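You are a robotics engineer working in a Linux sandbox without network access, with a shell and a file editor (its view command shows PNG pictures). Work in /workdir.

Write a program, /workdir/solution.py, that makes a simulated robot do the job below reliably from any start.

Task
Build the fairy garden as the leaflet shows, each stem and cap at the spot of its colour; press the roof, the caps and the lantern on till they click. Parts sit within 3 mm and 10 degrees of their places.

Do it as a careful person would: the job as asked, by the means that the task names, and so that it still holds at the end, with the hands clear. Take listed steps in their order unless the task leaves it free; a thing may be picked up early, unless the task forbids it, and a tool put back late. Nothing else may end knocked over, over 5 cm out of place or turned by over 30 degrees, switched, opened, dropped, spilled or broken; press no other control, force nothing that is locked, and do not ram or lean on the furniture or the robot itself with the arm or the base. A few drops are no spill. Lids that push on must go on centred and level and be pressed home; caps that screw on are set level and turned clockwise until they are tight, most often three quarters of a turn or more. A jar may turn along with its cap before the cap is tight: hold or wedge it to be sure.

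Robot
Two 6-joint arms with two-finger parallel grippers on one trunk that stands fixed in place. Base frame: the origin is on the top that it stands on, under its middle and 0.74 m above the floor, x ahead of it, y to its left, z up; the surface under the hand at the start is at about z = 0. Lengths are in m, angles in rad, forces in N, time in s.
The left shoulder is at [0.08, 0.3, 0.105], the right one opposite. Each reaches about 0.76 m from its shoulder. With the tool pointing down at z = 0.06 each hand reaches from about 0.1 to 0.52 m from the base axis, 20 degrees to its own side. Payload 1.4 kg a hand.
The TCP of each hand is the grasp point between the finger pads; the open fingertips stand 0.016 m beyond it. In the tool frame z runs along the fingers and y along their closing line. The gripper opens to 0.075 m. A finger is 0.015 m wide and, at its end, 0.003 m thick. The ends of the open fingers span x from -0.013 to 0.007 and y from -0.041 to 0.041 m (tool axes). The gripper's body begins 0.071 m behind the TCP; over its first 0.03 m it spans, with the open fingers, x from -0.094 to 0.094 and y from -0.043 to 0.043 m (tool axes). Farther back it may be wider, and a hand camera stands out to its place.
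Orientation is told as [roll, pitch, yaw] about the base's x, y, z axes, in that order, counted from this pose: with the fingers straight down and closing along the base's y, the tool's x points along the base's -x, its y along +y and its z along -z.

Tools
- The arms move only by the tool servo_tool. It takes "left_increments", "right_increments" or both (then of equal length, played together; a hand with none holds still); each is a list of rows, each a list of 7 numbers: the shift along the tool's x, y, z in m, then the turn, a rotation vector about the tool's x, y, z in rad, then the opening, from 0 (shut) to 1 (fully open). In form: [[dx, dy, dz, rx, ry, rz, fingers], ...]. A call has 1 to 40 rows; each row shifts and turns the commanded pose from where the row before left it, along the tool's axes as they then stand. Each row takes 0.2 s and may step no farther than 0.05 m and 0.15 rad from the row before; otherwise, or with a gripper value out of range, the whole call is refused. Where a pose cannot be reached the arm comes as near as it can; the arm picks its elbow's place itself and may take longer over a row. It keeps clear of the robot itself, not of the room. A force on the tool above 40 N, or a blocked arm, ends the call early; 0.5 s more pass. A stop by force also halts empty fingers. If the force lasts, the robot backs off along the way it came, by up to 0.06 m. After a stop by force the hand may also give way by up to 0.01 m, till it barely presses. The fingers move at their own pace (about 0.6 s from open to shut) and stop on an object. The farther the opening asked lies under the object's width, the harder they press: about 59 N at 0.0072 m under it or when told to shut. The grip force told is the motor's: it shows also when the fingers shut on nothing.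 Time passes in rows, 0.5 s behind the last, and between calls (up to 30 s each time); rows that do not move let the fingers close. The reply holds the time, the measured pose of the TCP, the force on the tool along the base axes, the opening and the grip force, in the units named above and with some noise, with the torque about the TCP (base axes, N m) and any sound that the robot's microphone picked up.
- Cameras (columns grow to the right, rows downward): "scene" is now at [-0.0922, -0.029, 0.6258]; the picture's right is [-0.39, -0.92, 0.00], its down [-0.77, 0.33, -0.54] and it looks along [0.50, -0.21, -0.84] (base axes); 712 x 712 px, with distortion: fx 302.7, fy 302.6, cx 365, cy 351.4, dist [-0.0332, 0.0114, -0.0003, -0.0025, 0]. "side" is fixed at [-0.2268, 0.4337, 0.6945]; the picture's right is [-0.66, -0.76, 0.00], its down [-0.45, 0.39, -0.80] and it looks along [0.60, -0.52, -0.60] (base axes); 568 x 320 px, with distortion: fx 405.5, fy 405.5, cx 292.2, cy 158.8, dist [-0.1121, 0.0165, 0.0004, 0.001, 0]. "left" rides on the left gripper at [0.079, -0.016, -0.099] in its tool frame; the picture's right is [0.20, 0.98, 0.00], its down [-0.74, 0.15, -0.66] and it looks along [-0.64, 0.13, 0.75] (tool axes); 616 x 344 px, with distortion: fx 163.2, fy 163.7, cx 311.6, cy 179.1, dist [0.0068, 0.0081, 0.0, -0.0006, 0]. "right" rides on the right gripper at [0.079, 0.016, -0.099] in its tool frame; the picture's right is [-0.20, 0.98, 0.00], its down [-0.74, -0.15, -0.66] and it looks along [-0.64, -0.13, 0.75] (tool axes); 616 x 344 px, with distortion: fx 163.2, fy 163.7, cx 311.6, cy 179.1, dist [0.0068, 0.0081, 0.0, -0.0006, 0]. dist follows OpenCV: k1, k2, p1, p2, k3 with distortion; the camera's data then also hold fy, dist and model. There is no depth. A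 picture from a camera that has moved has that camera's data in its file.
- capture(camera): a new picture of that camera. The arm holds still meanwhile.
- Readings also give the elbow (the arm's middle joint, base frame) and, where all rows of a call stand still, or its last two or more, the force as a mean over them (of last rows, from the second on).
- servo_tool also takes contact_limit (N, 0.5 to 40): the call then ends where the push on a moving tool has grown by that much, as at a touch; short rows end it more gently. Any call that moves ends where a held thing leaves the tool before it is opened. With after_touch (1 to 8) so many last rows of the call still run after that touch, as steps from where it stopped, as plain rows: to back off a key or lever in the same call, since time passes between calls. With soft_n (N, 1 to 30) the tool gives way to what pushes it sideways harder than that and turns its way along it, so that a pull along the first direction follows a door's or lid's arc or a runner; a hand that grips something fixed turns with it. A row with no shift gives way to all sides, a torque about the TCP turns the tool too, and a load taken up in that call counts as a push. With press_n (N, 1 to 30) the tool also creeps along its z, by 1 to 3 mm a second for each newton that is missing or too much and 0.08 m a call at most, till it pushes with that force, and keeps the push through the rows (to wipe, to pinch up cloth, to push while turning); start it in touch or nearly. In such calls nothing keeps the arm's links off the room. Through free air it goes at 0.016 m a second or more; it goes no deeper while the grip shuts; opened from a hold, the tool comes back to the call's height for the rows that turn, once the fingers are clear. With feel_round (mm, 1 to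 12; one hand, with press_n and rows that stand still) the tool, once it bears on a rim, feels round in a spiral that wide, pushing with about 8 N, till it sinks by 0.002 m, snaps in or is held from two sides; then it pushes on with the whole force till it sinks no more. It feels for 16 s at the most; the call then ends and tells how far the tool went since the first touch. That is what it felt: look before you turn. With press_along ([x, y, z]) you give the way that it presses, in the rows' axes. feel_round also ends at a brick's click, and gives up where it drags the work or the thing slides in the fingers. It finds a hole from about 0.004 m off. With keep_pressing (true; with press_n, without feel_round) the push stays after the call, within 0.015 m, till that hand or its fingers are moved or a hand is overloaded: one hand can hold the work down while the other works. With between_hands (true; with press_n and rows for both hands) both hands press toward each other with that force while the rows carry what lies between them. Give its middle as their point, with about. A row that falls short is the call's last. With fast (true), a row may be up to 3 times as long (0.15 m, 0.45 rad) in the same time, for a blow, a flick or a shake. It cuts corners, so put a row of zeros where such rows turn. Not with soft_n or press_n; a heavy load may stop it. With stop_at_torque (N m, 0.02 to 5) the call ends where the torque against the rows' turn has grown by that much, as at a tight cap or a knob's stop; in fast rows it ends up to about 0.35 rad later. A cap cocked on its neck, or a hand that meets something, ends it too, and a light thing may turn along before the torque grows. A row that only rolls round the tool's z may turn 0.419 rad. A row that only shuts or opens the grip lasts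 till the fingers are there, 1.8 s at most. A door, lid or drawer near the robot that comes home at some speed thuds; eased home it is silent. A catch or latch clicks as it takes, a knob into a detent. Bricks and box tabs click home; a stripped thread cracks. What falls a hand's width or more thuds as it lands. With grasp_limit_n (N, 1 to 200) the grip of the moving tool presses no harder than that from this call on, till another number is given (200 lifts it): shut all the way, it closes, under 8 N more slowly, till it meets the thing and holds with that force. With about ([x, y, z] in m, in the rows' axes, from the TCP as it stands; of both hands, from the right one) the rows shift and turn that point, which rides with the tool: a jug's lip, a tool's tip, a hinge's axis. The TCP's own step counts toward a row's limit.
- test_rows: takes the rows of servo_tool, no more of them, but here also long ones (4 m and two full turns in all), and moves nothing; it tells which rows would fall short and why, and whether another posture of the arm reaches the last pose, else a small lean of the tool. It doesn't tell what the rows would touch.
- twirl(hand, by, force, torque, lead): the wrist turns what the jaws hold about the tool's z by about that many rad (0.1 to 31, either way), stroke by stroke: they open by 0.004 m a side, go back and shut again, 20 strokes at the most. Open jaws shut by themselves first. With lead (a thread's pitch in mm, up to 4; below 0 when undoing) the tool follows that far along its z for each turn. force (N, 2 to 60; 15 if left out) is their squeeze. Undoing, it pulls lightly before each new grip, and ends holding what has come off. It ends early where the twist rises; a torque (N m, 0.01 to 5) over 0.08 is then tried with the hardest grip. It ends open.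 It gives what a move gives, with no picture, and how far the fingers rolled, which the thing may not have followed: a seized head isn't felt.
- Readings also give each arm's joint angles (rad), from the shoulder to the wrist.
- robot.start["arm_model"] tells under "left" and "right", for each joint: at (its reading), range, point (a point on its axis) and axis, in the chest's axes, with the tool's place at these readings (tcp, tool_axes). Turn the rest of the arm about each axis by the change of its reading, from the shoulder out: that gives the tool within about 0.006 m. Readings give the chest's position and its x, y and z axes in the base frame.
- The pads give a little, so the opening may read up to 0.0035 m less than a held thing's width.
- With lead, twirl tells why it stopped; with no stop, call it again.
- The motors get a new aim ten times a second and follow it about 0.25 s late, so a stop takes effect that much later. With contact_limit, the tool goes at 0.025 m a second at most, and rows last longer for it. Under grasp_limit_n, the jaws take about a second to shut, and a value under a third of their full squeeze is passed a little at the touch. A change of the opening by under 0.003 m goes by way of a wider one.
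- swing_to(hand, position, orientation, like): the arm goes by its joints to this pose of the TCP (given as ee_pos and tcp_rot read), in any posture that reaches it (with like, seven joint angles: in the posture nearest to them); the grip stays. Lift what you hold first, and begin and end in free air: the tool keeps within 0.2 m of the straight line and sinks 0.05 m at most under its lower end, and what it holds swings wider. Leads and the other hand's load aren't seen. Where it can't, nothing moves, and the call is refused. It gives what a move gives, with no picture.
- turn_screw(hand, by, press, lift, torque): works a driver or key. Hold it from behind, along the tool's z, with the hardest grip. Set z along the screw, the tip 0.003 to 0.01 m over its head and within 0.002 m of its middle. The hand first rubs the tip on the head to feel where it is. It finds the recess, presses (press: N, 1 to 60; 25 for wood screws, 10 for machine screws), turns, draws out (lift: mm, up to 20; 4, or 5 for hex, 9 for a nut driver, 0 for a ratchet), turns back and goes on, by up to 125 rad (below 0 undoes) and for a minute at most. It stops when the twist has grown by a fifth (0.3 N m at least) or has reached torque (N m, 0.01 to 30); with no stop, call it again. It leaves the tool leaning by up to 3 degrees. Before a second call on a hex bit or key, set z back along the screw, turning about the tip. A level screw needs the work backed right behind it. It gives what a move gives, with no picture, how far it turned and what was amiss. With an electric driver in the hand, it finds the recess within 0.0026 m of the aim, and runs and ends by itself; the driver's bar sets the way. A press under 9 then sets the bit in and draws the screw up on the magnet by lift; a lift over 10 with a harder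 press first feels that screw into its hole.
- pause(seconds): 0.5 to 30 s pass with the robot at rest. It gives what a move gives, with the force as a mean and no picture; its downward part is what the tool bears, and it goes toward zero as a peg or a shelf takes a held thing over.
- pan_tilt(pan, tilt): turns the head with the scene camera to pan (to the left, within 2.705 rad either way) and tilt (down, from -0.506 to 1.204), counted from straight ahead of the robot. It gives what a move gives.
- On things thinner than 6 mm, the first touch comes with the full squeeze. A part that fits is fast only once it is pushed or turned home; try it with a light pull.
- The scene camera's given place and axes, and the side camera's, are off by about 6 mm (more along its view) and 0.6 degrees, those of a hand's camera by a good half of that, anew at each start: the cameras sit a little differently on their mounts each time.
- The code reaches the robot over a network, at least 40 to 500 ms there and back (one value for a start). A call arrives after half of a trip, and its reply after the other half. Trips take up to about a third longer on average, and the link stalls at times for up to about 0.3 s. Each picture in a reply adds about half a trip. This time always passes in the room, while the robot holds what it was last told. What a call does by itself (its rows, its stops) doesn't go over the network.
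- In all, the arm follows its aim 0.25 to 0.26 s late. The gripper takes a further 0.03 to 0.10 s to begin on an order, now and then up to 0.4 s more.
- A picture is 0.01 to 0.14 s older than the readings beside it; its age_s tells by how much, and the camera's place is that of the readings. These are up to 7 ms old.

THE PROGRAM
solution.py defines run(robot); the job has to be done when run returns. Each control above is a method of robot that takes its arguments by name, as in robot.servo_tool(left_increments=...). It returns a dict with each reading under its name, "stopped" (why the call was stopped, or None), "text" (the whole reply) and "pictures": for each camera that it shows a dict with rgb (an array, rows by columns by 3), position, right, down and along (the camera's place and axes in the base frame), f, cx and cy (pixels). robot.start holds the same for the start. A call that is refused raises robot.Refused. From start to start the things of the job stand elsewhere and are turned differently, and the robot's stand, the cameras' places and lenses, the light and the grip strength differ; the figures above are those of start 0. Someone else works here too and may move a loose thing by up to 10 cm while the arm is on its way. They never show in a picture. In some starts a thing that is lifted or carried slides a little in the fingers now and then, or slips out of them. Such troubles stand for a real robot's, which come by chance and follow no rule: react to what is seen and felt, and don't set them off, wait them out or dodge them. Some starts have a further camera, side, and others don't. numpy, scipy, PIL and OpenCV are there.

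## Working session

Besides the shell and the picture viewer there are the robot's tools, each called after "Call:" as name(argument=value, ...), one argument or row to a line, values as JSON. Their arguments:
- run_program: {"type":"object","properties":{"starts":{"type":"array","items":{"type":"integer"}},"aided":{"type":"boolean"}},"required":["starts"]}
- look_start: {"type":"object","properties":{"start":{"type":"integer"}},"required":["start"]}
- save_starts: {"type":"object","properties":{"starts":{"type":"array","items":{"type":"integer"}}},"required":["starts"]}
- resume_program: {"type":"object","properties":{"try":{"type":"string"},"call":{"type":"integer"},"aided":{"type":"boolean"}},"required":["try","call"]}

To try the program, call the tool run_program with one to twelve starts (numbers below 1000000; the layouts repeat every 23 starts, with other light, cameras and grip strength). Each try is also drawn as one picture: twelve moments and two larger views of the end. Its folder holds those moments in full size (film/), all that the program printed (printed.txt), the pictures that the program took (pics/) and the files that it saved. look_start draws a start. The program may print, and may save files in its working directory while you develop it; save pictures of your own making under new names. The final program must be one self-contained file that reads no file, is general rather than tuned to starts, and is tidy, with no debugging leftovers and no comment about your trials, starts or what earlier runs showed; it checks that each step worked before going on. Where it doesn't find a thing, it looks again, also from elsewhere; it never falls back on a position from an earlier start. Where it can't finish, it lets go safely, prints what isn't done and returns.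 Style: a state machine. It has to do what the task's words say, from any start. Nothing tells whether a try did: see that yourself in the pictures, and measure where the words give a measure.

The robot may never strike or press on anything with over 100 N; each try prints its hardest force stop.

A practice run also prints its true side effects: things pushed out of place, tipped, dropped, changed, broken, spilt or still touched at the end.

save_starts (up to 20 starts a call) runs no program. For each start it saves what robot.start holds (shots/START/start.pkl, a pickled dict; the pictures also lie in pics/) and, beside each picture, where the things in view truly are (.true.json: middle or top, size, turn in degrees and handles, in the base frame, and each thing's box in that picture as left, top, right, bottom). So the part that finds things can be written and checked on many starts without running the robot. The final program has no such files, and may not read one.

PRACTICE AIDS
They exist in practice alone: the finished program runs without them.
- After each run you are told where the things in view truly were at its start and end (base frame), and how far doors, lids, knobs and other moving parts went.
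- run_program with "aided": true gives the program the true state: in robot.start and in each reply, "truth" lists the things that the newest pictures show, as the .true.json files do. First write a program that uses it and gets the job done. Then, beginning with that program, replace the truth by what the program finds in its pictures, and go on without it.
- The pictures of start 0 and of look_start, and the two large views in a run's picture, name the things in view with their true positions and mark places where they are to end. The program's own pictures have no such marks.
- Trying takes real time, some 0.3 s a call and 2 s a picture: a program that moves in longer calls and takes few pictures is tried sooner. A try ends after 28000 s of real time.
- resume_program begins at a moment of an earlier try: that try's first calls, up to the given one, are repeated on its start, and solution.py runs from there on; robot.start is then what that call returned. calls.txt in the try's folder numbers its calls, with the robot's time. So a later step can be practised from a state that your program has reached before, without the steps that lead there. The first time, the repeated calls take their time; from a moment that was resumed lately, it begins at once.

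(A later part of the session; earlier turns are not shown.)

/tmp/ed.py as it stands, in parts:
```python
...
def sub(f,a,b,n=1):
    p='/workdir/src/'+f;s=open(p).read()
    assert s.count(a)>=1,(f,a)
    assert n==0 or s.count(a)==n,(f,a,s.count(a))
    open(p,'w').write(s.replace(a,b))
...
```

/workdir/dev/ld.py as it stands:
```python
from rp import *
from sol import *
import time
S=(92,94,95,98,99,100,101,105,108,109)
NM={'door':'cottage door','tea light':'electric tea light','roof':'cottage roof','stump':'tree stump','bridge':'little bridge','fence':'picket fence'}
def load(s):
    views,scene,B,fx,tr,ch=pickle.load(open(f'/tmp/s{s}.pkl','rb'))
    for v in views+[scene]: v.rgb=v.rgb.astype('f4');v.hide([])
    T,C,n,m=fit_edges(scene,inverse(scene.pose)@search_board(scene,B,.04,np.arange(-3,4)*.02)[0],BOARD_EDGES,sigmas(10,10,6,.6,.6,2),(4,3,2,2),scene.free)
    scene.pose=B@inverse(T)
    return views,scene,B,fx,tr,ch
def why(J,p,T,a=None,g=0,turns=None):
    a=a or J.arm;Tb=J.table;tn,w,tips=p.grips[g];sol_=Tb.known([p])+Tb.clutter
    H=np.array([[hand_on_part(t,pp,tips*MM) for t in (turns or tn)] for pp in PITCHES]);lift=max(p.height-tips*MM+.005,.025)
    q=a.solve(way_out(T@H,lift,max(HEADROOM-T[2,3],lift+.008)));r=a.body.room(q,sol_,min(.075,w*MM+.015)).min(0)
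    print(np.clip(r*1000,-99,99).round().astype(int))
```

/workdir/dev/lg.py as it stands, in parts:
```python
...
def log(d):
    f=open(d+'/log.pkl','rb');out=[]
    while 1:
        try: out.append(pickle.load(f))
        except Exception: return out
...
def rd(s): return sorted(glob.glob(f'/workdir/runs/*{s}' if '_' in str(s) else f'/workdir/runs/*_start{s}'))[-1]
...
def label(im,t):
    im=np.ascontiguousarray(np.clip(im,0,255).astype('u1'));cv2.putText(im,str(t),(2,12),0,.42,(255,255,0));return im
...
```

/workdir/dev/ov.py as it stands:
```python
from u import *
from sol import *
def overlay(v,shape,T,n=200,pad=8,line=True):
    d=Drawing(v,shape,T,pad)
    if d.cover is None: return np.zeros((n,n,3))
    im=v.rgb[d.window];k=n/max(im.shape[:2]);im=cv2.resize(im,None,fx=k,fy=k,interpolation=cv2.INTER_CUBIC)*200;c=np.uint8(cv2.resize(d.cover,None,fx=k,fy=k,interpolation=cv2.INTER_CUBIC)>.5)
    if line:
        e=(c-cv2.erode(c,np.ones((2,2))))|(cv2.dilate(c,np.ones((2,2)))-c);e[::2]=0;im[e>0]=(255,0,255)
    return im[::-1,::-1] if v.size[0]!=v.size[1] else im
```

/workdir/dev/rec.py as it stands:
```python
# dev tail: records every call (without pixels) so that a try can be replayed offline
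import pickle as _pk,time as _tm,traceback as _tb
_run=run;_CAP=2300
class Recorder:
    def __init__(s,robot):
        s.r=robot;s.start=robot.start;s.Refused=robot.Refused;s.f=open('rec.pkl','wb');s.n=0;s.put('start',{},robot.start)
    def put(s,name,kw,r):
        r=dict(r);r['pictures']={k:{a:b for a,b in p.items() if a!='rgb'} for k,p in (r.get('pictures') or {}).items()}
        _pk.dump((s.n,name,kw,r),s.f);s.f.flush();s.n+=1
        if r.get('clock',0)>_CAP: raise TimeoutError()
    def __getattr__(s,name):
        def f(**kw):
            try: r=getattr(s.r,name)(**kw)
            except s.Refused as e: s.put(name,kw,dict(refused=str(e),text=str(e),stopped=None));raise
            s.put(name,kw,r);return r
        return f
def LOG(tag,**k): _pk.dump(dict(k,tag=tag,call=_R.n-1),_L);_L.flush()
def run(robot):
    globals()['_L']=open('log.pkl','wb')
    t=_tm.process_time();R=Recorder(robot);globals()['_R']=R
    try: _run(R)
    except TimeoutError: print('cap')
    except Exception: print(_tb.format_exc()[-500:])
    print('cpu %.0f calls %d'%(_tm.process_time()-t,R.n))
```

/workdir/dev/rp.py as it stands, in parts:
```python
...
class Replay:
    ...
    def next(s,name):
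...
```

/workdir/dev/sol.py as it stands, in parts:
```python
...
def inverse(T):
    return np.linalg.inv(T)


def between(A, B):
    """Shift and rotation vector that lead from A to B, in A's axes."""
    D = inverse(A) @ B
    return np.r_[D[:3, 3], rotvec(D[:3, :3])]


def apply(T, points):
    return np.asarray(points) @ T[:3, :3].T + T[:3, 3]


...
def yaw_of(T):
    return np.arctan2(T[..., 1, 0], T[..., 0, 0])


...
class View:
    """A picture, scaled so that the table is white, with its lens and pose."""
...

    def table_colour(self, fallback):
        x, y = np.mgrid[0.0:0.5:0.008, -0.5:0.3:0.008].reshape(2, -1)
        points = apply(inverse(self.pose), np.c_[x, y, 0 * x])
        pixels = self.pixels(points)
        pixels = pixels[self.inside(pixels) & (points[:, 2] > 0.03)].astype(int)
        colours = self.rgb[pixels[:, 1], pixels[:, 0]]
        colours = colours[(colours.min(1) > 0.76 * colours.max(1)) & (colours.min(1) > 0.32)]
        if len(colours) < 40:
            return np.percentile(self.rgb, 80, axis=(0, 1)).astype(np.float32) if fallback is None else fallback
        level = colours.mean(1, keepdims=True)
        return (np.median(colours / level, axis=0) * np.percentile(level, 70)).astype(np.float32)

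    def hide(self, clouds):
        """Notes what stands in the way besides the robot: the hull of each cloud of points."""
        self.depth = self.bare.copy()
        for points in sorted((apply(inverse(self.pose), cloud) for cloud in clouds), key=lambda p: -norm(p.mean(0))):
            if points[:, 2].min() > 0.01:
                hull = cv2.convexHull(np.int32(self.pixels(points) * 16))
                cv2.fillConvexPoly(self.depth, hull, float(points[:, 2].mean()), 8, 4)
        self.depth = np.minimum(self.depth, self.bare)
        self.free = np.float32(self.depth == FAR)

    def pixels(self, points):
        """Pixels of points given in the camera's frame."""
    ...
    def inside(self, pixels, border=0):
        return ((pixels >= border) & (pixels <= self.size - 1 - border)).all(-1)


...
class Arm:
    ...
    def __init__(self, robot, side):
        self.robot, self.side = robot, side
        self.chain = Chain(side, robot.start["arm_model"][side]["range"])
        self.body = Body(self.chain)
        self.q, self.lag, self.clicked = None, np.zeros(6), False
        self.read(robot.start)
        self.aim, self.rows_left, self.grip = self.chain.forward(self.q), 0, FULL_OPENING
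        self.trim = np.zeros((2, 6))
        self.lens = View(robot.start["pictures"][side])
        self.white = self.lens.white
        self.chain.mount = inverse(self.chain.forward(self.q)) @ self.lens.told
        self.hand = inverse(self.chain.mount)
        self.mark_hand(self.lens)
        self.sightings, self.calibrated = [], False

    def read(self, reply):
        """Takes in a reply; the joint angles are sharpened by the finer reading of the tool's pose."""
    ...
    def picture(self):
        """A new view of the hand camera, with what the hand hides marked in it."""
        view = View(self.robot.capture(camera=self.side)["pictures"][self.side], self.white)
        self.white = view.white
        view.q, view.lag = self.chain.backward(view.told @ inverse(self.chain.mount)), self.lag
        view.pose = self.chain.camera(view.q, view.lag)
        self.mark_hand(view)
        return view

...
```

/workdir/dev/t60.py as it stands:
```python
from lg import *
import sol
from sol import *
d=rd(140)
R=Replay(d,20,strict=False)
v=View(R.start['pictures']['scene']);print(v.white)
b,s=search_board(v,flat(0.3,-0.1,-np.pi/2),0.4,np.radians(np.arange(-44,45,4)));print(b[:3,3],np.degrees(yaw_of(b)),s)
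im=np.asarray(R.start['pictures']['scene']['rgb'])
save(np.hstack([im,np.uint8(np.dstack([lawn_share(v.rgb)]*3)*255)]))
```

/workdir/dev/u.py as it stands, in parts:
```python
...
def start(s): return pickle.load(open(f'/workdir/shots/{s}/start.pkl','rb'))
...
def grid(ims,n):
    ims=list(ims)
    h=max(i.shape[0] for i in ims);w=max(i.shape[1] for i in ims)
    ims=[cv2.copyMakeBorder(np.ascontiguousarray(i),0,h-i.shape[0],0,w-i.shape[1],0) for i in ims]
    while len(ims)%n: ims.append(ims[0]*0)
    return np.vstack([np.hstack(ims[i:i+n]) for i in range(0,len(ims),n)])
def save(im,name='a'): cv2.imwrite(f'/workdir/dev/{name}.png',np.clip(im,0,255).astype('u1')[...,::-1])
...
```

View /workdir/dev/a.png

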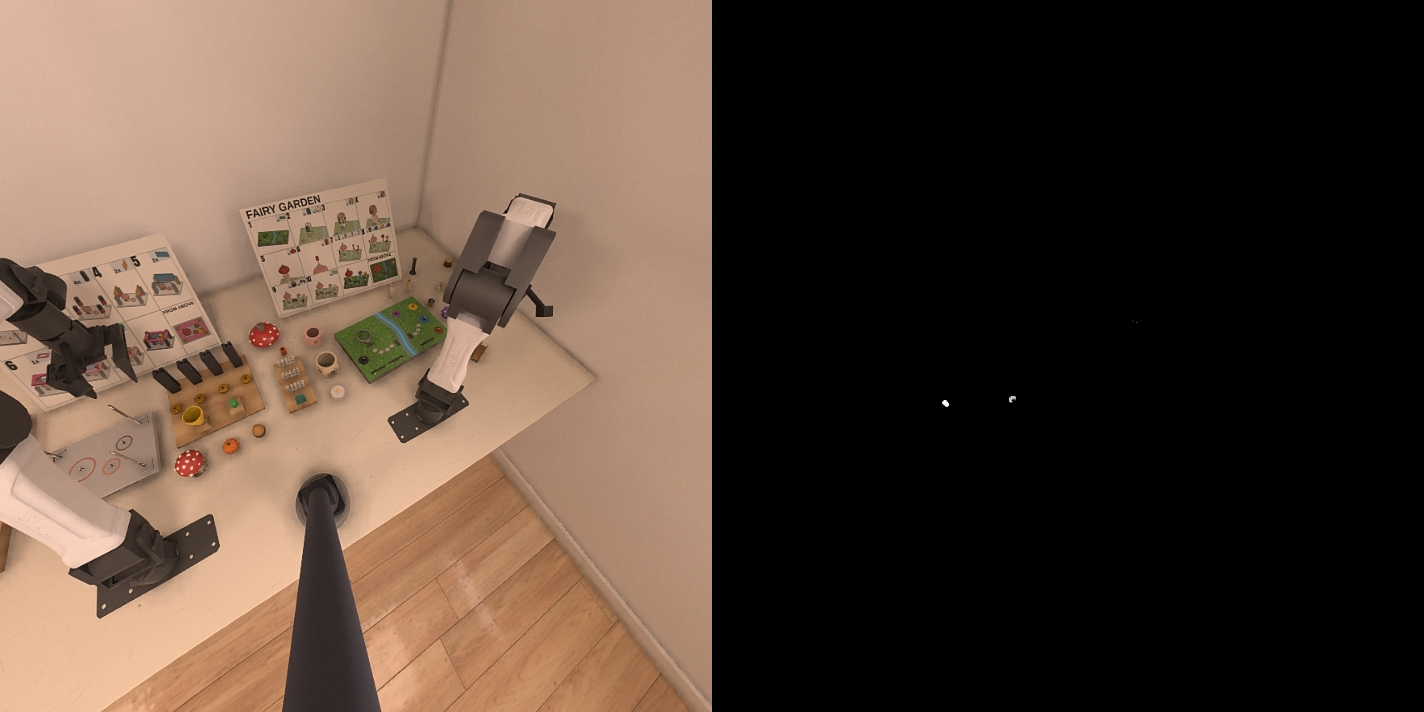

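Call:
save_starts(
  starts=[1000,1001,1002,1003,1004,1005,1006,1007,1008,1009,1010,1011,1012,1013,1014,1015,1016,1017,1018,1019],
)

```text
shots/1000: start.pkl, pics/000_scene.true.json, pics/000_right.true.json, pics/000_left.true.json, pics/000_side.true.json
shots/1001: start.pkl, pics/000_scene.true.json, pics/000_right.true.json, pics/000_left.true.json, pics/000_side.true.json
shots/1002: start.pkl, pics/000_scene.true.json, pics/000_right.true.json, pics/000_left.true.json, pics/000_side.true.json
shots/1003: start.pkl, pics/000_scene.true.json, pics/000_right.true.json, pics/000_left.true.json, pics/000_side.true.json
shots/1004: start.pkl, pics/000_scene.true.json, pics/000_right.true.json, pics/000_left.true.json, pics/000_side.true.json
shots/1005: start.pkl, pics/000_scene.true.json, pics/000_right.true.json, pics/000_left.true.json, pics/000_side.true.json
shots/1006: start.pkl, pics/000_scene.true.json, pics/000_right.true.json, pics/000_left.true.json, pics/000_side.true.json
shots/1007: start.pkl, pics/000_scene.true.json, pics/000_right.true.json, pics/000_left.true.json, pics/000_side.true.json
shots/1008: start.pkl, pics/000_scene.true.json, pics/000_right.true.json, pics/000_left.true.json, pics/000_side.true.json
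shots/1009: start.pkl, pics/000_scene.true.json, pics/000_right.true.json, pics/000_left.true.json, pics/000_side.true.json
shots/1010: start.pkl, pics/000_scene.true.json, pics/000_right.true.json, pics/000_left.true.json, pics/000_side.true.json
shots/1011: start.pkl, pics/000_scene.true.json, pics/000_right.true.json, pics/000_left.true.json, pics/000_side.true.json
shots/1012: start.pkl, pics/000_scene.true.json, pics/000_right.true.json, pics/000_left.true.json, pics/000_side.true.json
shots/1013: start.pkl, pics/000_scene.true.json, pics/000_right.true.json, pics/000_left.true.json, pics/000_side.true.json
shots/1014: start.pkl, pics/000_scene.true.json, pics/000_right.true.json, pics/000_left.true.json, pics/000_side.true.json
shots/1015: start.pkl, pics/000_scene.true.json, pics/000_right.true.json, pics/000_left.true.json, pics/000_side.true.json
shots/1016: start.pkl, pics/000_scene.true.json, pics/000_right.true.json, pics/000_left.true.json, pics/000_side.true.json
shots/1017: start.pkl, pics/000_scene.true.json, pics/000_right.true.json, pics/000_left.true.json, pics/000_side.true.json
shots/1018: start.pkl, pics/000_scene.true.json, pics/000_right.true.json, pics/000_left.true.json, pics/000_side.true.json
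shots/1019: start.pkl, pics/000_scene.true.json, pics/000_right.true.json, pics/000_left.true.json, pics/000_side.true.json
```

```bash
cd /workdir; cat dev/u.py | head -40; df -h . | tail -1; du -sh shots runs
```

```text
import pickle,cv2,numpy as np,json,glob
from scipy.spatial.transform import Rotation as Rot
np.set_printoptions(precision=4,suppress=True,linewidth=170)
def start(s): return pickle.load(open(f'/workdir/shots/{s}/start.pkl','rb'))
def truth(s):
    seen={}
    for f in glob.glob(f'/workdir/shots/{s}/pics/*.true.json'):
        for t in json.load(open(f))['things']: seen[(t['name'],tuple(t['centre']))]=t
    return list(seen.values())
def K(p): return np.array([[p['f'],0,p['cx']],[0,p['fy'],p['cy']],[0,0,1]])
def RR(p): return np.array([p['right'],p['down'],p['along']]).T
def ray(p,uv):
    x=cv2.undistortPoints(np.array([[uv]],float),K(p),np.array(p['dist']))[0,0]
    d=RR(p)@np.r_[x,1]; return d/np.linalg.norm(d)
def tri(obs):
    A=np.zeros((3,3));b=np.zeros(3)
    for p,uv in obs:
        d=ray(p,uv);M=np.eye(3)-np.outer(d,d);A+=M;b+=M@p['position']
    return np.linalg.solve(A,b)
def onz(p,uv,z):
    d=ray(p,uv); return p['position']+d*(z-p['position'][2])/d[2]
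def grid(ims,n):
    ims=list(ims)
    h=max(i.shape[0] for i in ims);w=max(i.shape[1] for i in ims)
    ims=[cv2.copyMakeBorder(np.ascontiguousarray(i),0,h-i.shape[0],0,w-i.shape[1],0) for i in ims]
    while len(ims)%n: ims.append(ims[0]*0)
    return np.vstack([np.hstack(ims[i:i+n]) for i in range(0,len(ims),n)])
def save(im,name='a'): cv2.imwrite(f'/workdir/dev/{name}.png',np.clip(im,0,255).astype('u1')[...,::-1])
def last(n=1): return sorted(glob.glob('/workdir/runs/*'),key=lambda s:int(s.split('/')[-1].split('_')[0]))[-n]
/dev/vda        252G  7.6G   74G  10% /
203M	shots
3.6G	runs
```

```bash
cd /workdir/dev && cat > allst.py <<'EOF'
from lg import *
def allstarts():
    out={}
    for d in glob.glob('/workdir/shots/*'):
        try: out[int(d.split('/')[-1])]=('s',d)
        except: pass
    for d in glob.glob('/workdir/runs/*/rec.pkl'):
        d=d[:-8];out.setdefault(int(d.split('start')[-1]),('r',d))
    for k in sorted(out):
        kind,d=out[k]
        yield k,(start(k) if kind=='s' else Replay(d).start)
EOF
cat > t61.py <<'EOF'
from allst import *
from sol import *
rows=[];ims=[]
for k,s in allstarts():
    r=[k]
    for c in('scene','right','left'):
        v=View(s['pictures'][c]);rgb=v.rgb*v.white
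        x, y = np.mgrid[0.0:0.5:0.008, -0.5:0.3:0.008].reshape(2, -1)
        points = apply(inverse(v.pose), np.c_[x, y, 0 * x]);px=v.pixels(points);px=px[v.inside(px)&(points[:,2]>.03)].astype(int)
        col=rgb[px[:,1],px[:,0]];col=col[col.mean(1)>np.percentile(col.mean(1),60)]
        m=np.median(col,0);r+=[*m,abs(m/v.white-1).max()]
    rows.append(r);ims.append((r[3]/r[1],label(cv2.resize(np.ascontiguousarray(s['pictures']['scene']['rgb']),(120,120),interpolation=cv2.INTER_AREA),k)))
R=np.array(rows);print(len(R))
for j,c in enumerate(('scene','right','left')):
    W=R[:,1+4*j:5+4*j];print(c,'b/r',np.percentile(W[:,2]/W[:,0],[0,2,10,50,90,98,100]),'g/avg',np.percentile(2*W[:,1]/(W[:,0]+W[:,2]),[0,50,100]),'lev',np.percentile(W[:,:3].mean(1),[0,2,50,98,100]),'max',W[:,:3].max());o=np.argsort(-W[:,3])[:6];print(R[o,0],W[o,3])
save(grid([i for _,i in sorted(ims,key=lambda e:e[0])],12))
EOF
python t61.py
```

```text
89
scene b/r [0.6583 0.8347 0.8788 0.9185 0.9628 1.0287 1.0426] g/avg [0.9697 1.0321 1.0617] lev [0.4157 0.5286 0.6078 0.695  0.7111] max 0.7803921699523926
[140.  19. 146. 121. 130.   6.] [0.9459 0.0482 0.0249 0.0247 0.022  0.0211]
right b/r [0.8162 0.8183 0.8577 0.906  0.959  0.982  1.0155] g/avg [1.0078 1.0296 1.0504] lev [0.3974 0.439  0.5242 0.6248 0.6902] max 0.7333333492279053
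[  12.    5.  146.   94.  120. 1008.] [0.1101 0.1076 0.0955 0.0933 0.0923 0.0892]
left b/r [0.6017 0.6475 0.6929 0.8862 0.956  1.0202 1.0458] g/avg [0.9882 1.0277 1.0713] lev [0.3791 0.4024 0.4948 0.6169 0.6601] max 0.6941176652908325
[1016.  142.  119.   10. 1008.    4.] [0.3352 0.3329 0.3296 0.3214 0.3188 0.3123]
```

View /workdir/dev/a.png

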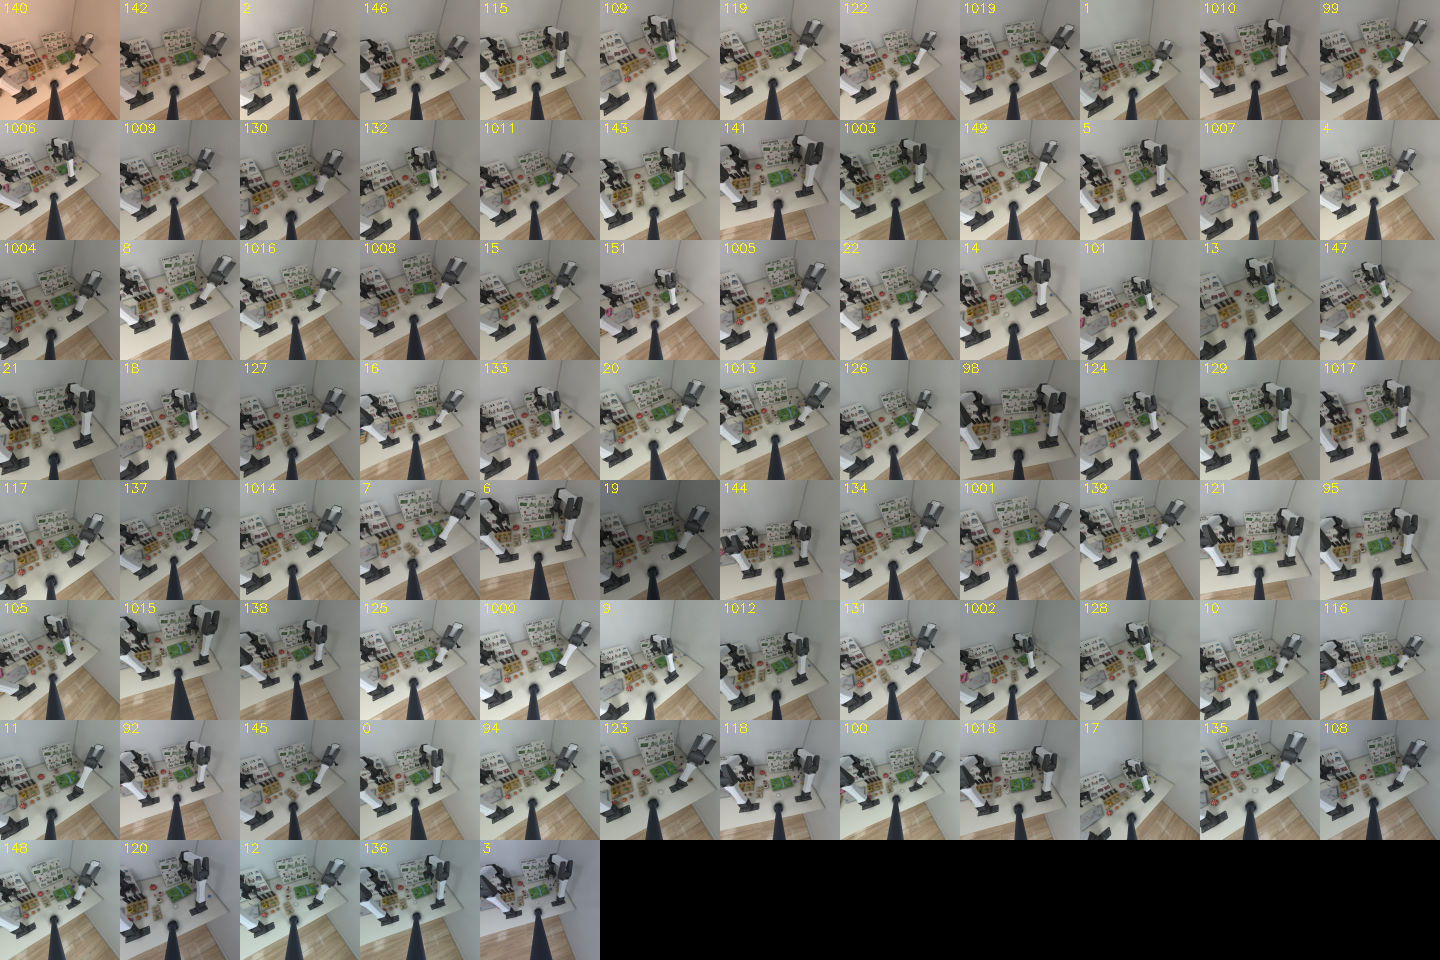

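```bash
cd /workdir/dev && cat > t62.py <<'EOF'
from lg import *
from sol import *
def newwhite(v,rgb,guess):
    if guess is None:
        few=rgb[::4,::4].reshape(-1,3);guess=np.median(few[few.min(1)>=np.percentile(few.min(1),70)],axis=0)
    x, y = np.mgrid[0.0:0.5:0.008, -0.5:0.3:0.008].reshape(2, -1)
    points = apply(inverse(v.pose), np.c_[x, y, 0 * x]);px=v.pixels(points);px=px[v.inside(px)&(points[:,2]>.03)].astype(int)
    c=rgb[px[:,1],px[:,0]]/guess
    c=c[(c.min(1)>0.82*c.max(1))&(c.min(1)>0.6)]
    if len(c)<40: return guess
    level=c.mean(1,keepdims=True)
    return guess*np.median(c/level,axis=0)*np.percentile(level,70)
if __name__=='__main__':
  for s in (141,143,146,149):
    R=Replay(rd(s));W={};old={};new={}
    for c in('left','right','scene'):
        v=View(R.start['pictures'][c]);old[c]=v.white;new[c]=newwhite(v,v.rgb*v.white,None)
    while R.n<len(R.rec):
        r=R.next(R.rec[R.n][1])
        for c,p in r['pictures'].items():
            v=View(p,old[c] if c!='scene' else None);old[c]=v.white;new[c]=newwhite(v,v.rgb*v.white,new[c] if c!='scene' else None);W.setdefault(c,[]).append(np.r_[old[c],new[c]])
    for c,w in W.items():
        w=np.array(w);print(s,c,len(w),'lev',np.percentile(w[:,1],[0,5,50,95,100]),'b/r',np.percentile(w[:,2]/w[:,0],[0,5,50,95,100]),'diff',np.percentile(abs(w[:,3:]/w[:,:3]-1).max(1),[50,95,100]))
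  from allst import allstarts
  D=[]
  for k,s in allstarts():
    for j,c in enumerate(('scene','right','left')):
        v=View(s['pictures'][c]);n=newwhite(v,v.rgb*v.white,None);D.append((abs(n/v.white-1).max(),k,j,*n,*v.white))
  D=np.array(sorted(D));print(D[-8:])
EOF
python t62.py
```

```text
141 scene 5 lev [0.5645 0.5648 0.571  0.6771 0.6981] b/r [0.8729 0.8732 0.8746 0.8893 0.8919] diff [0.0122 0.0242 0.0252]
141 right 146 lev [0.4166 0.453  0.5521 0.6209 0.6337] b/r [0.9312 0.9353 0.9472 0.9596 0.9686] diff [0.0026 0.0228 0.0871]
141 left 56 lev [0.4738 0.4956 0.5572 0.6411 0.7146] b/r [0.9047 0.9056 0.9167 0.9255 0.931 ] diff [0.0032 0.0201 0.028 ]
143 scene 9 lev [0.6352 0.6353 0.6589 0.7073 0.7077] b/r [0.8788 0.8788 0.8834 0.8928 0.8934] diff [0.0041 0.0111 0.0111]
143 right 175 lev [0.39   0.4354 0.5932 0.6823 0.7309] b/r [0.8559 0.8623 0.8819 0.8992 0.9015] diff [0.0031 0.0189 0.7493]
146 scene 2 lev [0.546  0.5465 0.5505 0.5544 0.5549] b/r [0.8469 0.8469 0.8478 0.8486 0.8487] diff [0.0153 0.0158 0.0159]
146 right 138 lev [0.4255 0.4432 0.5381 0.6141 0.699 ] b/r [0.847  0.849  0.8645 0.8783 0.8806] diff [0.0076 0.0476 0.1125]
149 scene 2 lev [0.6566 0.6575 0.6653 0.6732 0.6741] b/r [0.8874 0.8876 0.8895 0.8914 0.8916] diff [0.0107 0.0128 0.013 ]
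149 right 133 lev [0.481  0.519  0.5861 0.6896 0.7461] b/r [0.8501 0.8509 0.8598 0.8786 0.8855] diff [0.0031 0.0196 0.0379]
[[   0.0262   19.        0.        0.4361    0.4345    0.4036    0.446     0.445     0.4144]
 [   0.0291 1018.        0.        0.5907    0.5917    0.5581    0.5751    0.576     0.5423]
 [   0.0296   95.        1.        0.4526    0.451     0.4105    0.4655    0.4644    0.4231]
 [   0.0309  144.        0.        0.5756    0.5657    0.521     0.5599    0.5498    0.5054]
 [   0.0348   92.        1.        0.549     0.5026    0.4389    0.5669    0.5195    0.4548]
 [   0.0358    5.        1.        0.4801    0.4747    0.4316    0.4966    0.4911    0.4476]
 [   0.0506   98.        1.        0.4891    0.4742    0.424     0.5138    0.4986    0.4466]
 [   0.9846  140.        0.        0.7959    0.6387    0.519     0.4011    0.478     0.4716]]
```

```bash
cd /tmp && cat > e2.py <<'EOF'
from ed import *
between('30_view.py','    def table_colour','    def hide','''    def table_colour(self, guess):
        """The colour of the table's top, found near a guess or else near the picture's brightest tones."""
        if guess is None:
            tones = self.rgb[::4, ::4].reshape(-1, 3)
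            guess = np.median(tones[tones.min(1) >= np.percentile(tones.min(1), 70)], axis=0)
        x, y = np.mgrid[0.0:0.5:0.008, -0.5:0.3:0.008].reshape(2, -1)
        points = apply(inverse(self.pose), np.c_[x, y, 0 * x])
        pixels = self.pixels(points)
        pixels = pixels[self.inside(pixels) & (points[:, 2] > 0.03)].astype(int)
        colours = self.rgb[pixels[:, 1], pixels[:, 0]] / guess
        colours = colours[(colours.min(1) > 0.82 * colours.max(1)) & (colours.min(1) > 0.62)]
        if len(colours) < 40:
            return guess
        level = colours.mean(1, keepdims=True)
        return (guess * np.median(colours / level, axis=0) * np.percentile(level, 70)).astype(np.float32)

''')
sub('50_arm.py','''        self.white = self.lens.white
''','')
sub('50_arm.py','''[self.side], self.white)
        self.white = view.white
''','''[self.side], self.lens.white)
''')
EOF
cat ed.py; python e2.py; cd /workdir; grep -n "white" src/*.py | grep -v '"white"'; sed -n 28,50p src/30_view.py; ./build.sh rec.py; cd dev; cat > t63.py <<'EOF'
from lg import *
from sol import *
import types
for s in (141,143,146,149):
    d=rd(s);m=types.ModuleType('m');exec(open(d+'/solution.py').read().split('# dev tail')[0],m.__dict__)
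    R=Replay(d);W={};old={};new={}
    for c in('left','right','scene'):
        old[c]=m.View(R.start['pictures'][c]).white;new[c]=View(R.start['pictures'][c]).white
    while R.n<len(R.rec):
        r=R.next(R.rec[R.n][1])
        for c,p in r['pictures'].items():
            old[c]=m.View(p,old[c] if c!='scene' else None).white;W.setdefault(c,[]).append(np.r_[old[c],View(p,new[c] if c!='scene' else None).white])
    for c,w in W.items():
        w=np.array(w);print(s,c,len(w),'diff',np.percentile(abs(w[:,3:]/w[:,:3]-1).max(1),[50,95,100]))
EOF
python t63.py; python t60.py
```

```text
import re
def sub(f,a,b,n=1):
    p='/workdir/src/'+f;s=open(p).read()
    assert s.count(a)>=1,(f,a)
    assert n==0 or s.count(a)==n,(f,a,s.count(a))
    open(p,'w').write(s.replace(a,b))
def between(f,a,b,new):
    p='/workdir/src/'+f;s=open(p).read();i=s.index(a);j=s.index(b,i+1) if b else len(s)
    open(p,'w').write(s[:i]+new+s[j:])
src/30_view.py:9:    """A picture, scaled so that the table is white, with its lens and pose."""
src/30_view.py:13:    def __init__(self, picture, white=None):
src/30_view.py:28:        self.white = self.table_colour(white)
src/30_view.py:29:        self.rgb /= self.white
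src/50_arm.py:197:        view = View(self.robot.capture(camera=self.side)["pictures"][self.side], self.lens.white)
        self.white = self.table_colour(white)
        self.rgb /= self.white

    def table_colour(self, guess):
        """The colour of the table's top, found near a guess or else near the picture's brightest tones."""
        if guess is None:
            tones = self.rgb[::4, ::4].reshape(-1, 3)
            guess = np.median(tones[tones.min(1) >= np.percentile(tones.min(1), 70)], axis=0)
        x, y = np.mgrid[0.0:0.5:0.008, -0.5:0.3:0.008].reshape(2, -1)
        points = apply(inverse(self.pose), np.c_[x, y, 0 * x])
        pixels = self.pixels(points)
        pixels = pixels[self.inside(pixels) & (points[:, 2] > 0.03)].astype(int)
        colours = self.rgb[pixels[:, 1], pixels[:, 0]] / guess
        colours = colours[(colours.min(1) > 0.82 * colours.max(1)) & (colours.min(1) > 0.62)]
        if len(colours) < 40:
            return guess
        level = colours.mean(1, keepdims=True)
        return (guess * np.median(colours / level, axis=0) * np.percentile(level, 70)).astype(np.float32)

    def hide(self, clouds):
        """Notes what stands in the way besides the robot: the hull of each cloud of points."""
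        self.depth = self.bare.copy()
        for points in sorted((apply(inverse(self.pose), cloud) for cloud in clouds), key=lambda p: -norm(p.mean(0))):
141 scene 5 diff [0.0171 0.0311 0.0327]
141 right 146 diff [0.0028 0.0105 0.0151]
141 left 56 diff [0.0069 0.0205 0.0302]
143 scene 9 diff [0.0047 0.0127 0.0136]
143 right 175 diff [0.0019 0.0069 0.1847]
146 scene 2 diff [0.0219 0.023  0.0231]
146 right 138 diff [0.0098 0.0352 0.0758]
149 scene 2 diff [0.0137 0.0167 0.0171]
149 right 133 diff [0.0022 0.095  0.1461]
[0.797  0.6398 0.5202]
[ 0.3055 -0.3502  0.    ] -86.0 0.7793463
```

```bash
cd /workdir/dev && python lg.py 141; python lg.py 141 lower
```

```text
019_start141  | 37 door l s-12 p-0.05 t90 r8/9 | 55 door l s-8 p0.00 t90 r7/8 1.9 6.6 F5/-0.2 | 81 tea light l s-6 p-0.15 t15 r9/9 5.1 F5/0.6 F10/-1.4 | 111 lower storey l s-7 p-0.15 t60 r9/9 !120 grasp stopped in row 13 (l | 131 lower storey l s-27 p-1.04 t-90 r7/9 STOP [rev lower storey q1.16 7mm] | 157 lower storey r s-7 p-0.15 t120 r9/9 | 161 lower storey r s-7 p0.00 t45 r9/8 | 163 lower storey r s-6 p-0.15 t120 r9/9 | 165 lower storey r s-7 p0.00 t45 r9/8 | 168 lower storey r s-6 p-0.15 t120 r9/9 | 170 lower storey r s-7 p0.00 t45 r9/8 | 172 lower storey r s-6 p-0.15 t120 r9/9 | 174 lower storey r s-7 p-0.15 t75 r9/9 | 177 lower storey r s-8 p0.00 t45 r9/8 -2.4 1.9 1.9 1.6 1.8 1.1 1.2 1.0 1.1 1.2 0.8 1.4 1.2 0.1 -0.2 -0.1 0.8 1.8 1.9 -0.1 1.8 1.8 2.0 2.0 1.3 1.6 1.7 -0.1 !395 back_off it doesn't go in | 404 lower storey r s-7 p-0.15 t120 r9/9 | 406 lower storey r s-6 p-0.15 t120 r9/9 | 408 lower storey r s-7 p-0.15 t120 r9/9 | 411 lower storey r s-6 p-0.15 t120 r9/9 | 413 lower storey r s-7 p-0.15 t120 r9/9 | 415 lower storey r s-6 p-0.15 t120 r9/9 | 418 lower storey r s-7 p-0.15 t120 r9/9 | 420 lower storey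 r s-6 p-0.15 t120 r9/9 | 422 lamp post r s-6 p-0.15 t75 r9/9 2.6 8.0 F5/1.5 F10/-0.9 | 454 tall stem r s-6 p-0.30 t105 r9/9 1.7 7.7 F5/1.8 F10/-0.5 | 483 medium stem r s-6 p-0.15 t60 r9/9 5.8 F5/0.4 | 510 short stem r s-6 p0.00 t105 r9/9 !516 grasp not gripped | 519 short stem r s-9 p-0.60 t75 r7/9 [rev short stem q-8.22 9mm] | 529 short stem r s-14 p-0.75 t75 r2/9 STOP | 546 short stem r s-6 p0.00 t45 r9/9 [rev short stem q0.82 6mm] 4.7 F5/0.4 | 577 lantern r s-7 p-0.15 t60 r7/9 | 580 lantern r s-7 p-0.15 t120 r7/9 5.2 F7/-0.4 F12/-1.9C | 609 purple cap r s-7 p-0.15 t90 r4/9 3.6 4.0 F7/2.8 F12/1.8 F18/0.6C | 639 yellow cap r s-8 p0.00 t75 r4/9 5.7 F7/-0.2 F12/-1.2 F18/-2.8C | 668 blue cap r s-11 p0.30 t105 r4/9 4.0 7.3 F7/-2.6 F12/-3.8 F18/-5.3C | 696 stump r s-6 p-0.15 t90 r9/9 2.2 5.3 F5/0.7 F10/-1.6 | 728 bridge r s-12 p-0.10 t-0 r3/9 STOP | 746 bridge r s-7 p-0.05 t0 r9/8 1.6 1.6 6.5 F5/-0.5 | 783 fence l s-9 p0.00 t0 r9/5 3.5 8.8 F5/-2.1 | 811 fence l s-7 p-0.10 t0 r9/9 3.0 3.8 F5/0.7 F10/-2.3 | 843 fence l s-12 p-0.35 t180 r9/9 2.4 2.6 0.2 7.2 F5/-1.9 V q0.94(-1.2 -2.0 -0.0|0.0 0.3 0.0)
019_start141 
111 lower storey l s-7 p-0.15 t60 r9/9 G o52.8(-0.8 -0.3 0.0|-0.2 -0.2 0.1) M118 q1.23(1.2 -0.6 0.1|-0.0 0.0 -0.1) !120 grasp stopped in row 13 (l
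131 lower storey l s-27 p-1.04 t-90 r7/9 STOP [rev lower storey q1.16 7mm] G o54.5(-0.4 0.5 0.7|-0.2 0.2 -0.1) M140 q1.22(1.4 -0.0 0.2|-0.0 0.0 4.2)
157 lower storey r s-7 p-0.15 t120 r9/9
161 lower storey r s-7 p0.00 t45 r9/8
163 lower storey r s-6 p-0.15 t120 r9/9
165 lower storey r s-7 p0.00 t45 r9/8
168 lower storey r s-6 p-0.15 t120 r9/9
170 lower storey r s-7 p0.00 t45 r9/8
172 lower storey r s-6 p-0.15 t120 r9/9
174 lower storey r s-7 p-0.15 t75 r9/9
177 lower storey r s-8 p0.00 t45 r9/8 G o53.1(-0.2 0.7 -0.0|-0.4 0.1 0.1) M184 q1.12(1.5 -0.0 0.9|-0.2 -0.0 0.9) M188 q0.97(-1.6 -0.1 1.3|-0.1 -0.0 1.0) L188 q0.97(-1.8 -0.1 1.7|-0.1 0.0 0.0) M193 q0.97(0.1 -0.0 -0.0|-0.0 0.0 0.1) -2.4<0.3,0.2>t(0.7 0.8 2.1)c0.0 1.9<-1.5,-0.8> 1.9<-1.5,-0.8>t(-1.2 -1.3 0.9)c0.1 1.6<-0.5,-0.2> 1.8<-0.5,-0.2>t(-0.8 -0.6 0.7)c0.1 1.1<-0.8,0.1>t(-0.3 0.3 0.9)c0.0 1.2<-0.1,-0.5>t(-0.1 -0.8 0.9)c0.0 1.0<-1.3,-0.0>t(-0.9 0.1 0.7)c0.0 1.1<0.2,0.0>t(0.1 -0.5 0.7)c0.0 1.2<-2.6,-0.6>t(-1.9 -0.9 0.5)c0.0 0.8<0.7,-0.3>t(0.3 -0.5 1.0)c0.0 1.4<-1.7,0.4>t(-1.9 -0.1 0.6)c0.0 1.2<-0.6,1.2>t(-0.9 0.8 1.1)c0.0 0.1<-0.0,-1.7>t(-0.3 -1.4 0.7)c0.0 -0.2<1.1,-0.2>t(1.4 0.7 2.3)c0.0 -0.1<1.8,0.1>t(1.4 -0.2 2.2)c0.0 0.8<0.3,1.0>t(0.3 1.5 2.9)c0.0 1.8<0.1,-1.7> 1.9<0.1,-1.7>t(-0.1 -1.4 0.8)c0.0 -0.1<1.3,-1.4>t(1.4 -1.8 2.1)c0.0 1.8<-1.1,-2.5> 1.8<-1.1,-2.5>t(-0.8 -1.8 0.6)c0.1 2.0<-0.7,-2.2> 2.0<-0.7,-2.2>t(-1.0 -1.6 0.6)c0.0 1.3<-2.0,0.8>t(-1.9 0.3 0.7)c0.0 1.6<0.0,0.6> 1.7<0.0,0.6>t(-0.7 0.1 0.4)c0.0 -0.1<-1.6,1.3>t(-1.6 1.4 1.7)c0.0 !395 back_off it doesn't go in
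404 lower storey r s-7 p-0.15 t120 r9/9
406 lower storey r s-6 p-0.15 t120 r9/9
408 lower storey r s-7 p-0.15 t120 r9/9
411 lower storey r s-6 p-0.15 t120 r9/9
413 lower storey r s-7 p-0.15 t120 r9/9
415 lower storey r s-6 p-0.15 t120 r9/9
418 lower storey r s-7 p-0.15 t120 r9/9
420 lower storey r s-6 p-0.15 t120 r9/9
```

```bash
cd /workdir/dev && cat tr.py; python tr.py 141 "lower storey" 110 425 | head -50; python - <<'EOF'
from lg import *
for e in log(rd(141)):
    if e.get('name')=='lower storey' and e['tag'] in('above','found'): print(e['call'],e['tag'],e['T'][:3,3],round(np.degrees(yaw_of(e['T']))),e.get('quality'))
EOF
sed -n 1,110p ../src/36_kit.py
```

```text
# believed vs true poses
from lg import *
K={p.name:p for p in sum(kit(),[])}
def tname(n): return NM.get(n,'toadstool cap' if 'cap' in n else n)
def truths(d):
    return {n:r.get('truth') or [] for n,nm,kw,r in records(d) if nm in('capture','start')}
def tboard(T):
    b=[x for x in T if x['name']=='garden base']
    return flat(*b[0]['centre'][:2],np.radians(b[0]['yaw'])) if b else None
def err(T,name,P,B):
    """true middle minus believed middle, in believed frame, by way of the board"""
    Bt=tboard(T)
    if Bt is None: return None
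    c=apply(P,K[name].middle);c_=[(apply(B@inverse(Bt),x['centre']),x) for x in T if x['name']==tname(name)]
    if not c_: return None
    p,x=min(c_,key=lambda e:norm(e[0]-c))
    return (p-c,x) if norm(p-c)<.03 else None
def detail(s,name,a=0,b=1e9):
    d=rd(s);TR=truths(d);B=None;nm=None;L=log(d)
    B=[e for e in L if e['tag']=='sight'][0]['old']
    for e in L:
        t=e['tag']
        if t=='state': nm=e['name']
        if t=='sight' and e['board'] is not None: B=e['board']
        if nm!=name or not a<=e['call']<=b: continue
        if t in('measure','above','verify'):
            r=err(TR.get(e['call'],[]),name,e['T'],B);R=(e['T']@e.get('pinch',np.eye(4)))[:3,:3]
            print(e['call'],t,r and ((r[0]@R*1000).round(1),'tilt',r[1]['tilt']))
        if t=='probe': print(e['call'],'   probe',(e['at']*1000).round(1),e['force'],np.degrees(rotvec(e['part'][:3,:3]@flat(0,0,-yaw_of(e['part']))[:3,:3])).round(1))
if __name__=='__main__': detail(sys.argv[1],sys.argv[2],*map(int,sys.argv[3:]))
113 above (array([ 1.5,  0.5, -0.2]), 'tilt', 0)
118 measure (array([-0. , -0.5, -0.3]), 'tilt', 0)
134 above (array([-0.3,  0.7,  0.7]), 'tilt', 92)
140 measure (array([-2.2, -1.8,  0.4]), 'tilt', 92)
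161 above (array([-1.3,  1.3,  0.3]), 'tilt', 180)
163 above (array([-1.3, -1.6,  0.3]), 'tilt', 180)
165 above (array([-0.7,  0.4,  0.3]), 'tilt', 180)
168 above (array([-1.2, -1.7,  0.3]), 'tilt', 180)
170 above (array([-1. ,  0.5,  0.3]), 'tilt', 180)
172 above (array([-1.7, -1.2,  0.3]), 'tilt', 180)
174 above (array([-0.9,  0.4,  0.3]), 'tilt', 180)
177 above (array([0.2, 1.3, 0.3]), 'tilt', 180)
179 above (array([0.1, 1. , 0.3]), 'tilt', 180)
184 measure (array([-0.1,  1.1, -0.7]), 'tilt', 180)
188 measure (array([ 2.4, -0.7, -3.2]), 'tilt', 180)
188 measure (array([ 2.7, -0.6, -3.6]), 'tilt', 180)
193 measure (array([ 2. , -0.8, -3.1]), 'tilt', 180)
197    probe [0.1 0.9 8.4] [-7.  -5.5  2.1] [ 0.6 -0.5  0. ]
208    probe [-1.3 -1.4  6.1] [-6.6 -5.2  1.2] [-0.3 -0.  -0. ]
209    probe [-1.3 -1.4  6.1] [-6.1 -4.7  2.6] [-0.3 -0.  -0. ]
217    probe [-1.  -0.7  6. ] [-5.5 -5.1  0.8] [-0.2 -0.1 -0. ]
218    probe [-1.2 -0.7  5.9] [-5.3 -3.8  2.9] [-0.2 -0.1 -0. ]
229    probe [-0.6  0.1  6.2] [-6.2 -4.8  1.7] [ 0.1 -0.3  0. ]
236    probe [-0.2 -1.2  6. ] [-6.9 -5.   1.4] [-0.3 -0.4 -0. ]
246    probe [-0.9 -0.   6.2] [-4.  -2.4  2.9] [-0.3 -0.4 -0. ]
252    probe [ 0.1 -0.3  6.1] [-5.9 -3.9  2.4] [-0.2 -0.4 -0. ]
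263    probe [-1.8 -1.   5.9] [-6.5 -5.4  1.9] [-0.7 -0.1 -0. ]
273    probe [ 0.9 -0.3  6.2] [-5.3 -5.   1.3] [-0.4 -0.6 -0. ]
279    probe [-1.8  0.   5.7] [-5.8 -4.9  2. ] [-0.6 -0.2 -0. ]
285    probe [-1.   0.4  5.9] [-6.5 -4.6  1.8] [-0.4 -0.6 -0. ]
295    probe [-0.2 -1.3  7. ] [-4.  -3.6  1.6] [-0.7 -0.4 -0. ]
306    probe [0.9 0.3 7.3] [-4.1 -5.7  2.4] [-0.2 -0.9 -0. ]
317    probe [ 1.5 -0.   7.4] [-4.5 -4.8  2.4] [-0.2 -0.7 -0. ]
326    probe [-0.1  0.4  6.7] [-5.  -3.7  1.5] [-0.4 -0.7 -0. ]
337    probe [ 0.  -1.8  6.1] [-4.7 -4.1  1.7] [-0.7 -0.6 -0. ]
338    probe [-0.1 -1.8  6. ] [-5.3 -4.4  3.5] [-0.8 -0.5 -0. ]
347    probe [ 1.8 -1.4  7.6] [-6.5 -4.5  2.8] [-0.7 -0.7 -0. ]
358    probe [-1.5 -2.8  6.2] [-4.  -4.2  1.9] [-0.9 -0.2 -0. ]
359    probe [-1.6 -2.7  6.1] [-3.9 -3.7  2.6] [-0.9 -0.2 -0. ]
367    probe [-0.4 -1.8  5.6] [-7.  -5.4  1.6] [-0.9 -0.3 -0. ]
368    probe [-0.9 -1.8  5.6] [-4.2 -4.7  2.5] [-0.9 -0.3 -0. ]
376    probe [-1.9  0.2  6. ] [-6.1 -5.1  1.8] [-0.8 -0.4 -0. ]
386    probe [-0.4  0.4  5.5] [-5.  -5.   1.6] [-0.7 -0.6 -0. ]
387    probe [-0.4  0.5  5.5] [-5.2 -4.7  3. ] [-0.7 -0.6 -0. ]
392    probe [-2.   1.4  7.1] [-6.  -4.6  1.8] [-0.2 -0.3 -0. ]
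406 above (array([-2.1, -0.7, -0.2]), 'tilt', 180)
408 above (array([-0.8,  2.3, -0.2]), 'tilt', 180)
411 above (array([-2. , -0.3, -0.2]), 'tilt', 180)
413 above (array([-0.7,  2.4, -0.2]), 'tilt', 180)
415 above (array([-1.5, -0.4, -0.2]), 'tilt', 180)
37 found [0.2779 0.1217 0.    ] -90 1.0562798976898193
113 above [ 0.2763  0.1241 -0.    ] -88 None
131 found [0.1924 0.1317 0.0264] 93 0.7440475010666779
134 above [0.1874 0.136  0.0264] 93 None
157 found [ 0.1411 -0.1217  0.    ] -90 0.8917509317398071
161 above [ 0.1423 -0.1228  0.    ] 40 None
163 above [ 0.1419 -0.1242 -0.    ] -96 None
165 above [ 0.1412 -0.1225 -0.    ] 39 None
168 above [ 0.142  -0.1241 -0.    ] -97 None
170 above [ 0.1415 -0.1227 -0.    ] 26 None
172 above [ 0.1413 -0.1245 -0.    ] -99 None
174 above [ 0.1414 -0.1227 -0.    ] 24 None
177 above [ 0.1415 -0.1234 -0.    ] 62 None
179 above [ 0.1413 -0.1232 -0.    ] 61 None
406 above [ 0.4408 -0.344   0.    ] -155 None
408 above [ 0.4404 -0.3438  0.    ] -79 None
411 above [ 0.4408 -0.3437  0.    ] -153 None
413 above [ 0.4403 -0.3437  0.    ] -81 None
415 above [ 0.4412 -0.3434  0.    ] -160 None
418 above [ 0.4401 -0.344   0.    ] -81 None
420 above [ 0.4409 -0.3441  0.    ] -159 None
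422 above [ 0.4398 -0.3432  0.    ] -77 None

# ---------------------------------------------------------------- the kit

BORE = [(0, 0, None), (3.6, 0, "hole")]


def painted(paint, *profile):
    return [(radius, height, paint) for radius, height in profile]


def peg(foot, length=7):
    return painted("brass", (3, foot + length - 1), (2, foot + length), (0, foot + length))


def windows(radius, height, *degrees):
    profile = [(6, 0, None), (6, 0.8, "frame"), (4.7, 0.8, "frame"), (0, 0.8, "pane")]
    return [face for angle in degrees for face in boss(profile, radius, height, angle)]


def door_shape():
    across, up = circle(20)[10::-1].T * 11.9
    return Shape(slab(across, 0, 27 + up, -2.3, 2.3, "teal"), boss([(1.9, 0, None), (0, 0.6, "brass")], 2.3, 21, 0))


def tea_light_shape():
    return Shape(lathe(painted("white", (0, 0), (16, 0), (17, 1), (17, 15), (16, 16), (2, 16))
                       + painted("flame", (3.7, 22.5), (2, 29), (0, 33))))


def lower_storey_shape():
    wall = lathe(painted("cream", (22.1, 0), (25.5, 0), (27.8, 8), (27.6, 20), (27.3, 28), (25.8, 46), (22.1, 46))
                 + painted("cream inside", (22.1, 28), (22.1, 20), (22.1, 0)), 32)
    middles = np.array([corners.mean(0) for corners, _ in wall])
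    doorway = (middles[:, 1] < 0) & (np.hypot(middles[:, 0], np.maximum(middles[:, 2] - 17, 0)) < 9.5)
    return Shape([face for face, gap in zip(wall, doorway) if not gap], windows(26.8, 28, -70, 70))


def upper_storey_shape():
    return Shape(lathe(painted("pink inside", (17, 0), (20.5, 0), (21, 7))
                       + painted("pink", (25.7, 7), (23.8, 22), (23.3, 37), (17, 37))
                       + painted("pink inside", (17, 0)), 32), windows(23.4, 24, 0, 120, 240))


def roof_shape():
    return Shape(lathe(painted("cream", (0, 0), (16.4, 0), (16.4, 8.2))
                       + painted("red", (42.2, 8.2), (42, 12), (40.1, 18), (36.1, 24), (30.3, 30), (20, 36.3), (9.2, 39.5))
                       + painted("stone", (9.2, 56), (3, 56)) + peg(56, 8), 32))


def chimney_pot_shape():
    return Shape(lathe(BORE + painted("clay", (8.3, 0), (8.3, 3), (7.4, 4), (7, 15), (8.3, 16), (8.3, 20), (5.5, 20))
                       + painted("clay inside", (5.5, 12), (0, 12)), 16))


def stem_shape(top, colour):
    return Shape(lathe(BORE + painted("cream", (9.3, 0), (11, 4), (7.3, 14), (7.2, top - 5.6))
                       + painted(colour, (7.2, top - 2.2)) + painted("cream", (6.8, top), (3, top)) + peg(top), 16))


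def lamp_post_shape():
    return Shape(lathe(BORE + painted("iron", (11.3, 0), (11.3, 2.7), (6.9, 9.5), (5.5, 16), (5.3, 54), (6.7, 56),
                                      (6.7, 58), (3, 58)) + peg(58), 16))


def cap_shape(radius, colour):
    dome = circle(20)[:6] * (radius, 0.75 * radius) + (0, 8)
    return Shape(lathe(BORE + painted(colour, (radius - 1, 0), (radius, 1), *dome)))


def lantern_shape():
    body = lathe(BORE + painted("iron", (9.8, 0), (9.8, 3), (9.4, 3)) + painted("pane", (9.4, 16))
                 + painted("iron", (11.2, 16), (11.2, 18), (1.3, 26.4), (0, 26.4)), 6)
    bar = slab([8.8, 10.2], 3, 16, -0.5, 0.5, "iron")
    return Shape(body + [(apply(flat(0, 0, np.radians(angle)), corners), paint)
                         for angle in range(30, 360, 60) for corners, paint in bar])


def stump_shape():
    return Shape(lathe(BORE + painted("bark", (14.9, 0), (13.2, 6.5), (12.7, 20), (11.9, 20)) + painted("sawn", (0, 20))))


def bridge_shape():
    def arch(x):
        return 19.9 - 7.8 * (x / 28) ** 2

    x = np.linspace(-27.8, 27.8, 11)
    deck = slab(x, arch(x) - 1.8, arch(x), -10, 10, "wood")
    feet = slab([-28, -18], 0, 11, -10, 10, "stone") + slab([18, 28], 0, 11, -10, 10, "stone")
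    rails = []
    for y in (-9.1, 9.1):
        rails += slab(x, arch(x) + 9.2, arch(x) + 10.8, y - 0.8, y + 0.8, "rail")
        for post in range(-26, 27, 13):
            rails += slab([post - 0.8, post + 0.8], arch(post), arch(post) + 9.2, y - 0.8, y + 0.8, "rail")
    return Shape(deck + feet, rails)


def fence_shape():
    faces = []
    for x in np.arange(-2, 3) * 9.45:
        faces += slab([x - 2.8, x, x + 2.8], 0, [28.3, 31.2, 28.3], -2.3, 2.3, "white")
    for x in np.arange(-2, 2) * 9.45:
        faces += slab([x + 2.8, x + 6.65], 0, 8, -2.3, 2.3, "white") + slab([x + 2.8, x + 6.65], 19, 22, -1, 1, "white")
    return Shape(faces)


def rack_shape():
    block = slab(np.linspace(-73, 73, 13), 0, 13, -34, 34, "rack")
    slots = [face for x, half in ((-60, 12.6), (-20, 22.6), (20, 22.6), (60, 22.6))
             for face in slab([x - 3, x + 3], 13, 13.1, -half, half, "slot")]
    return Shape(*([(apply(flat(0, 0, np.pi / 2), corners), paint) for corners, paint in faces] for faces in (block, slots)))
```

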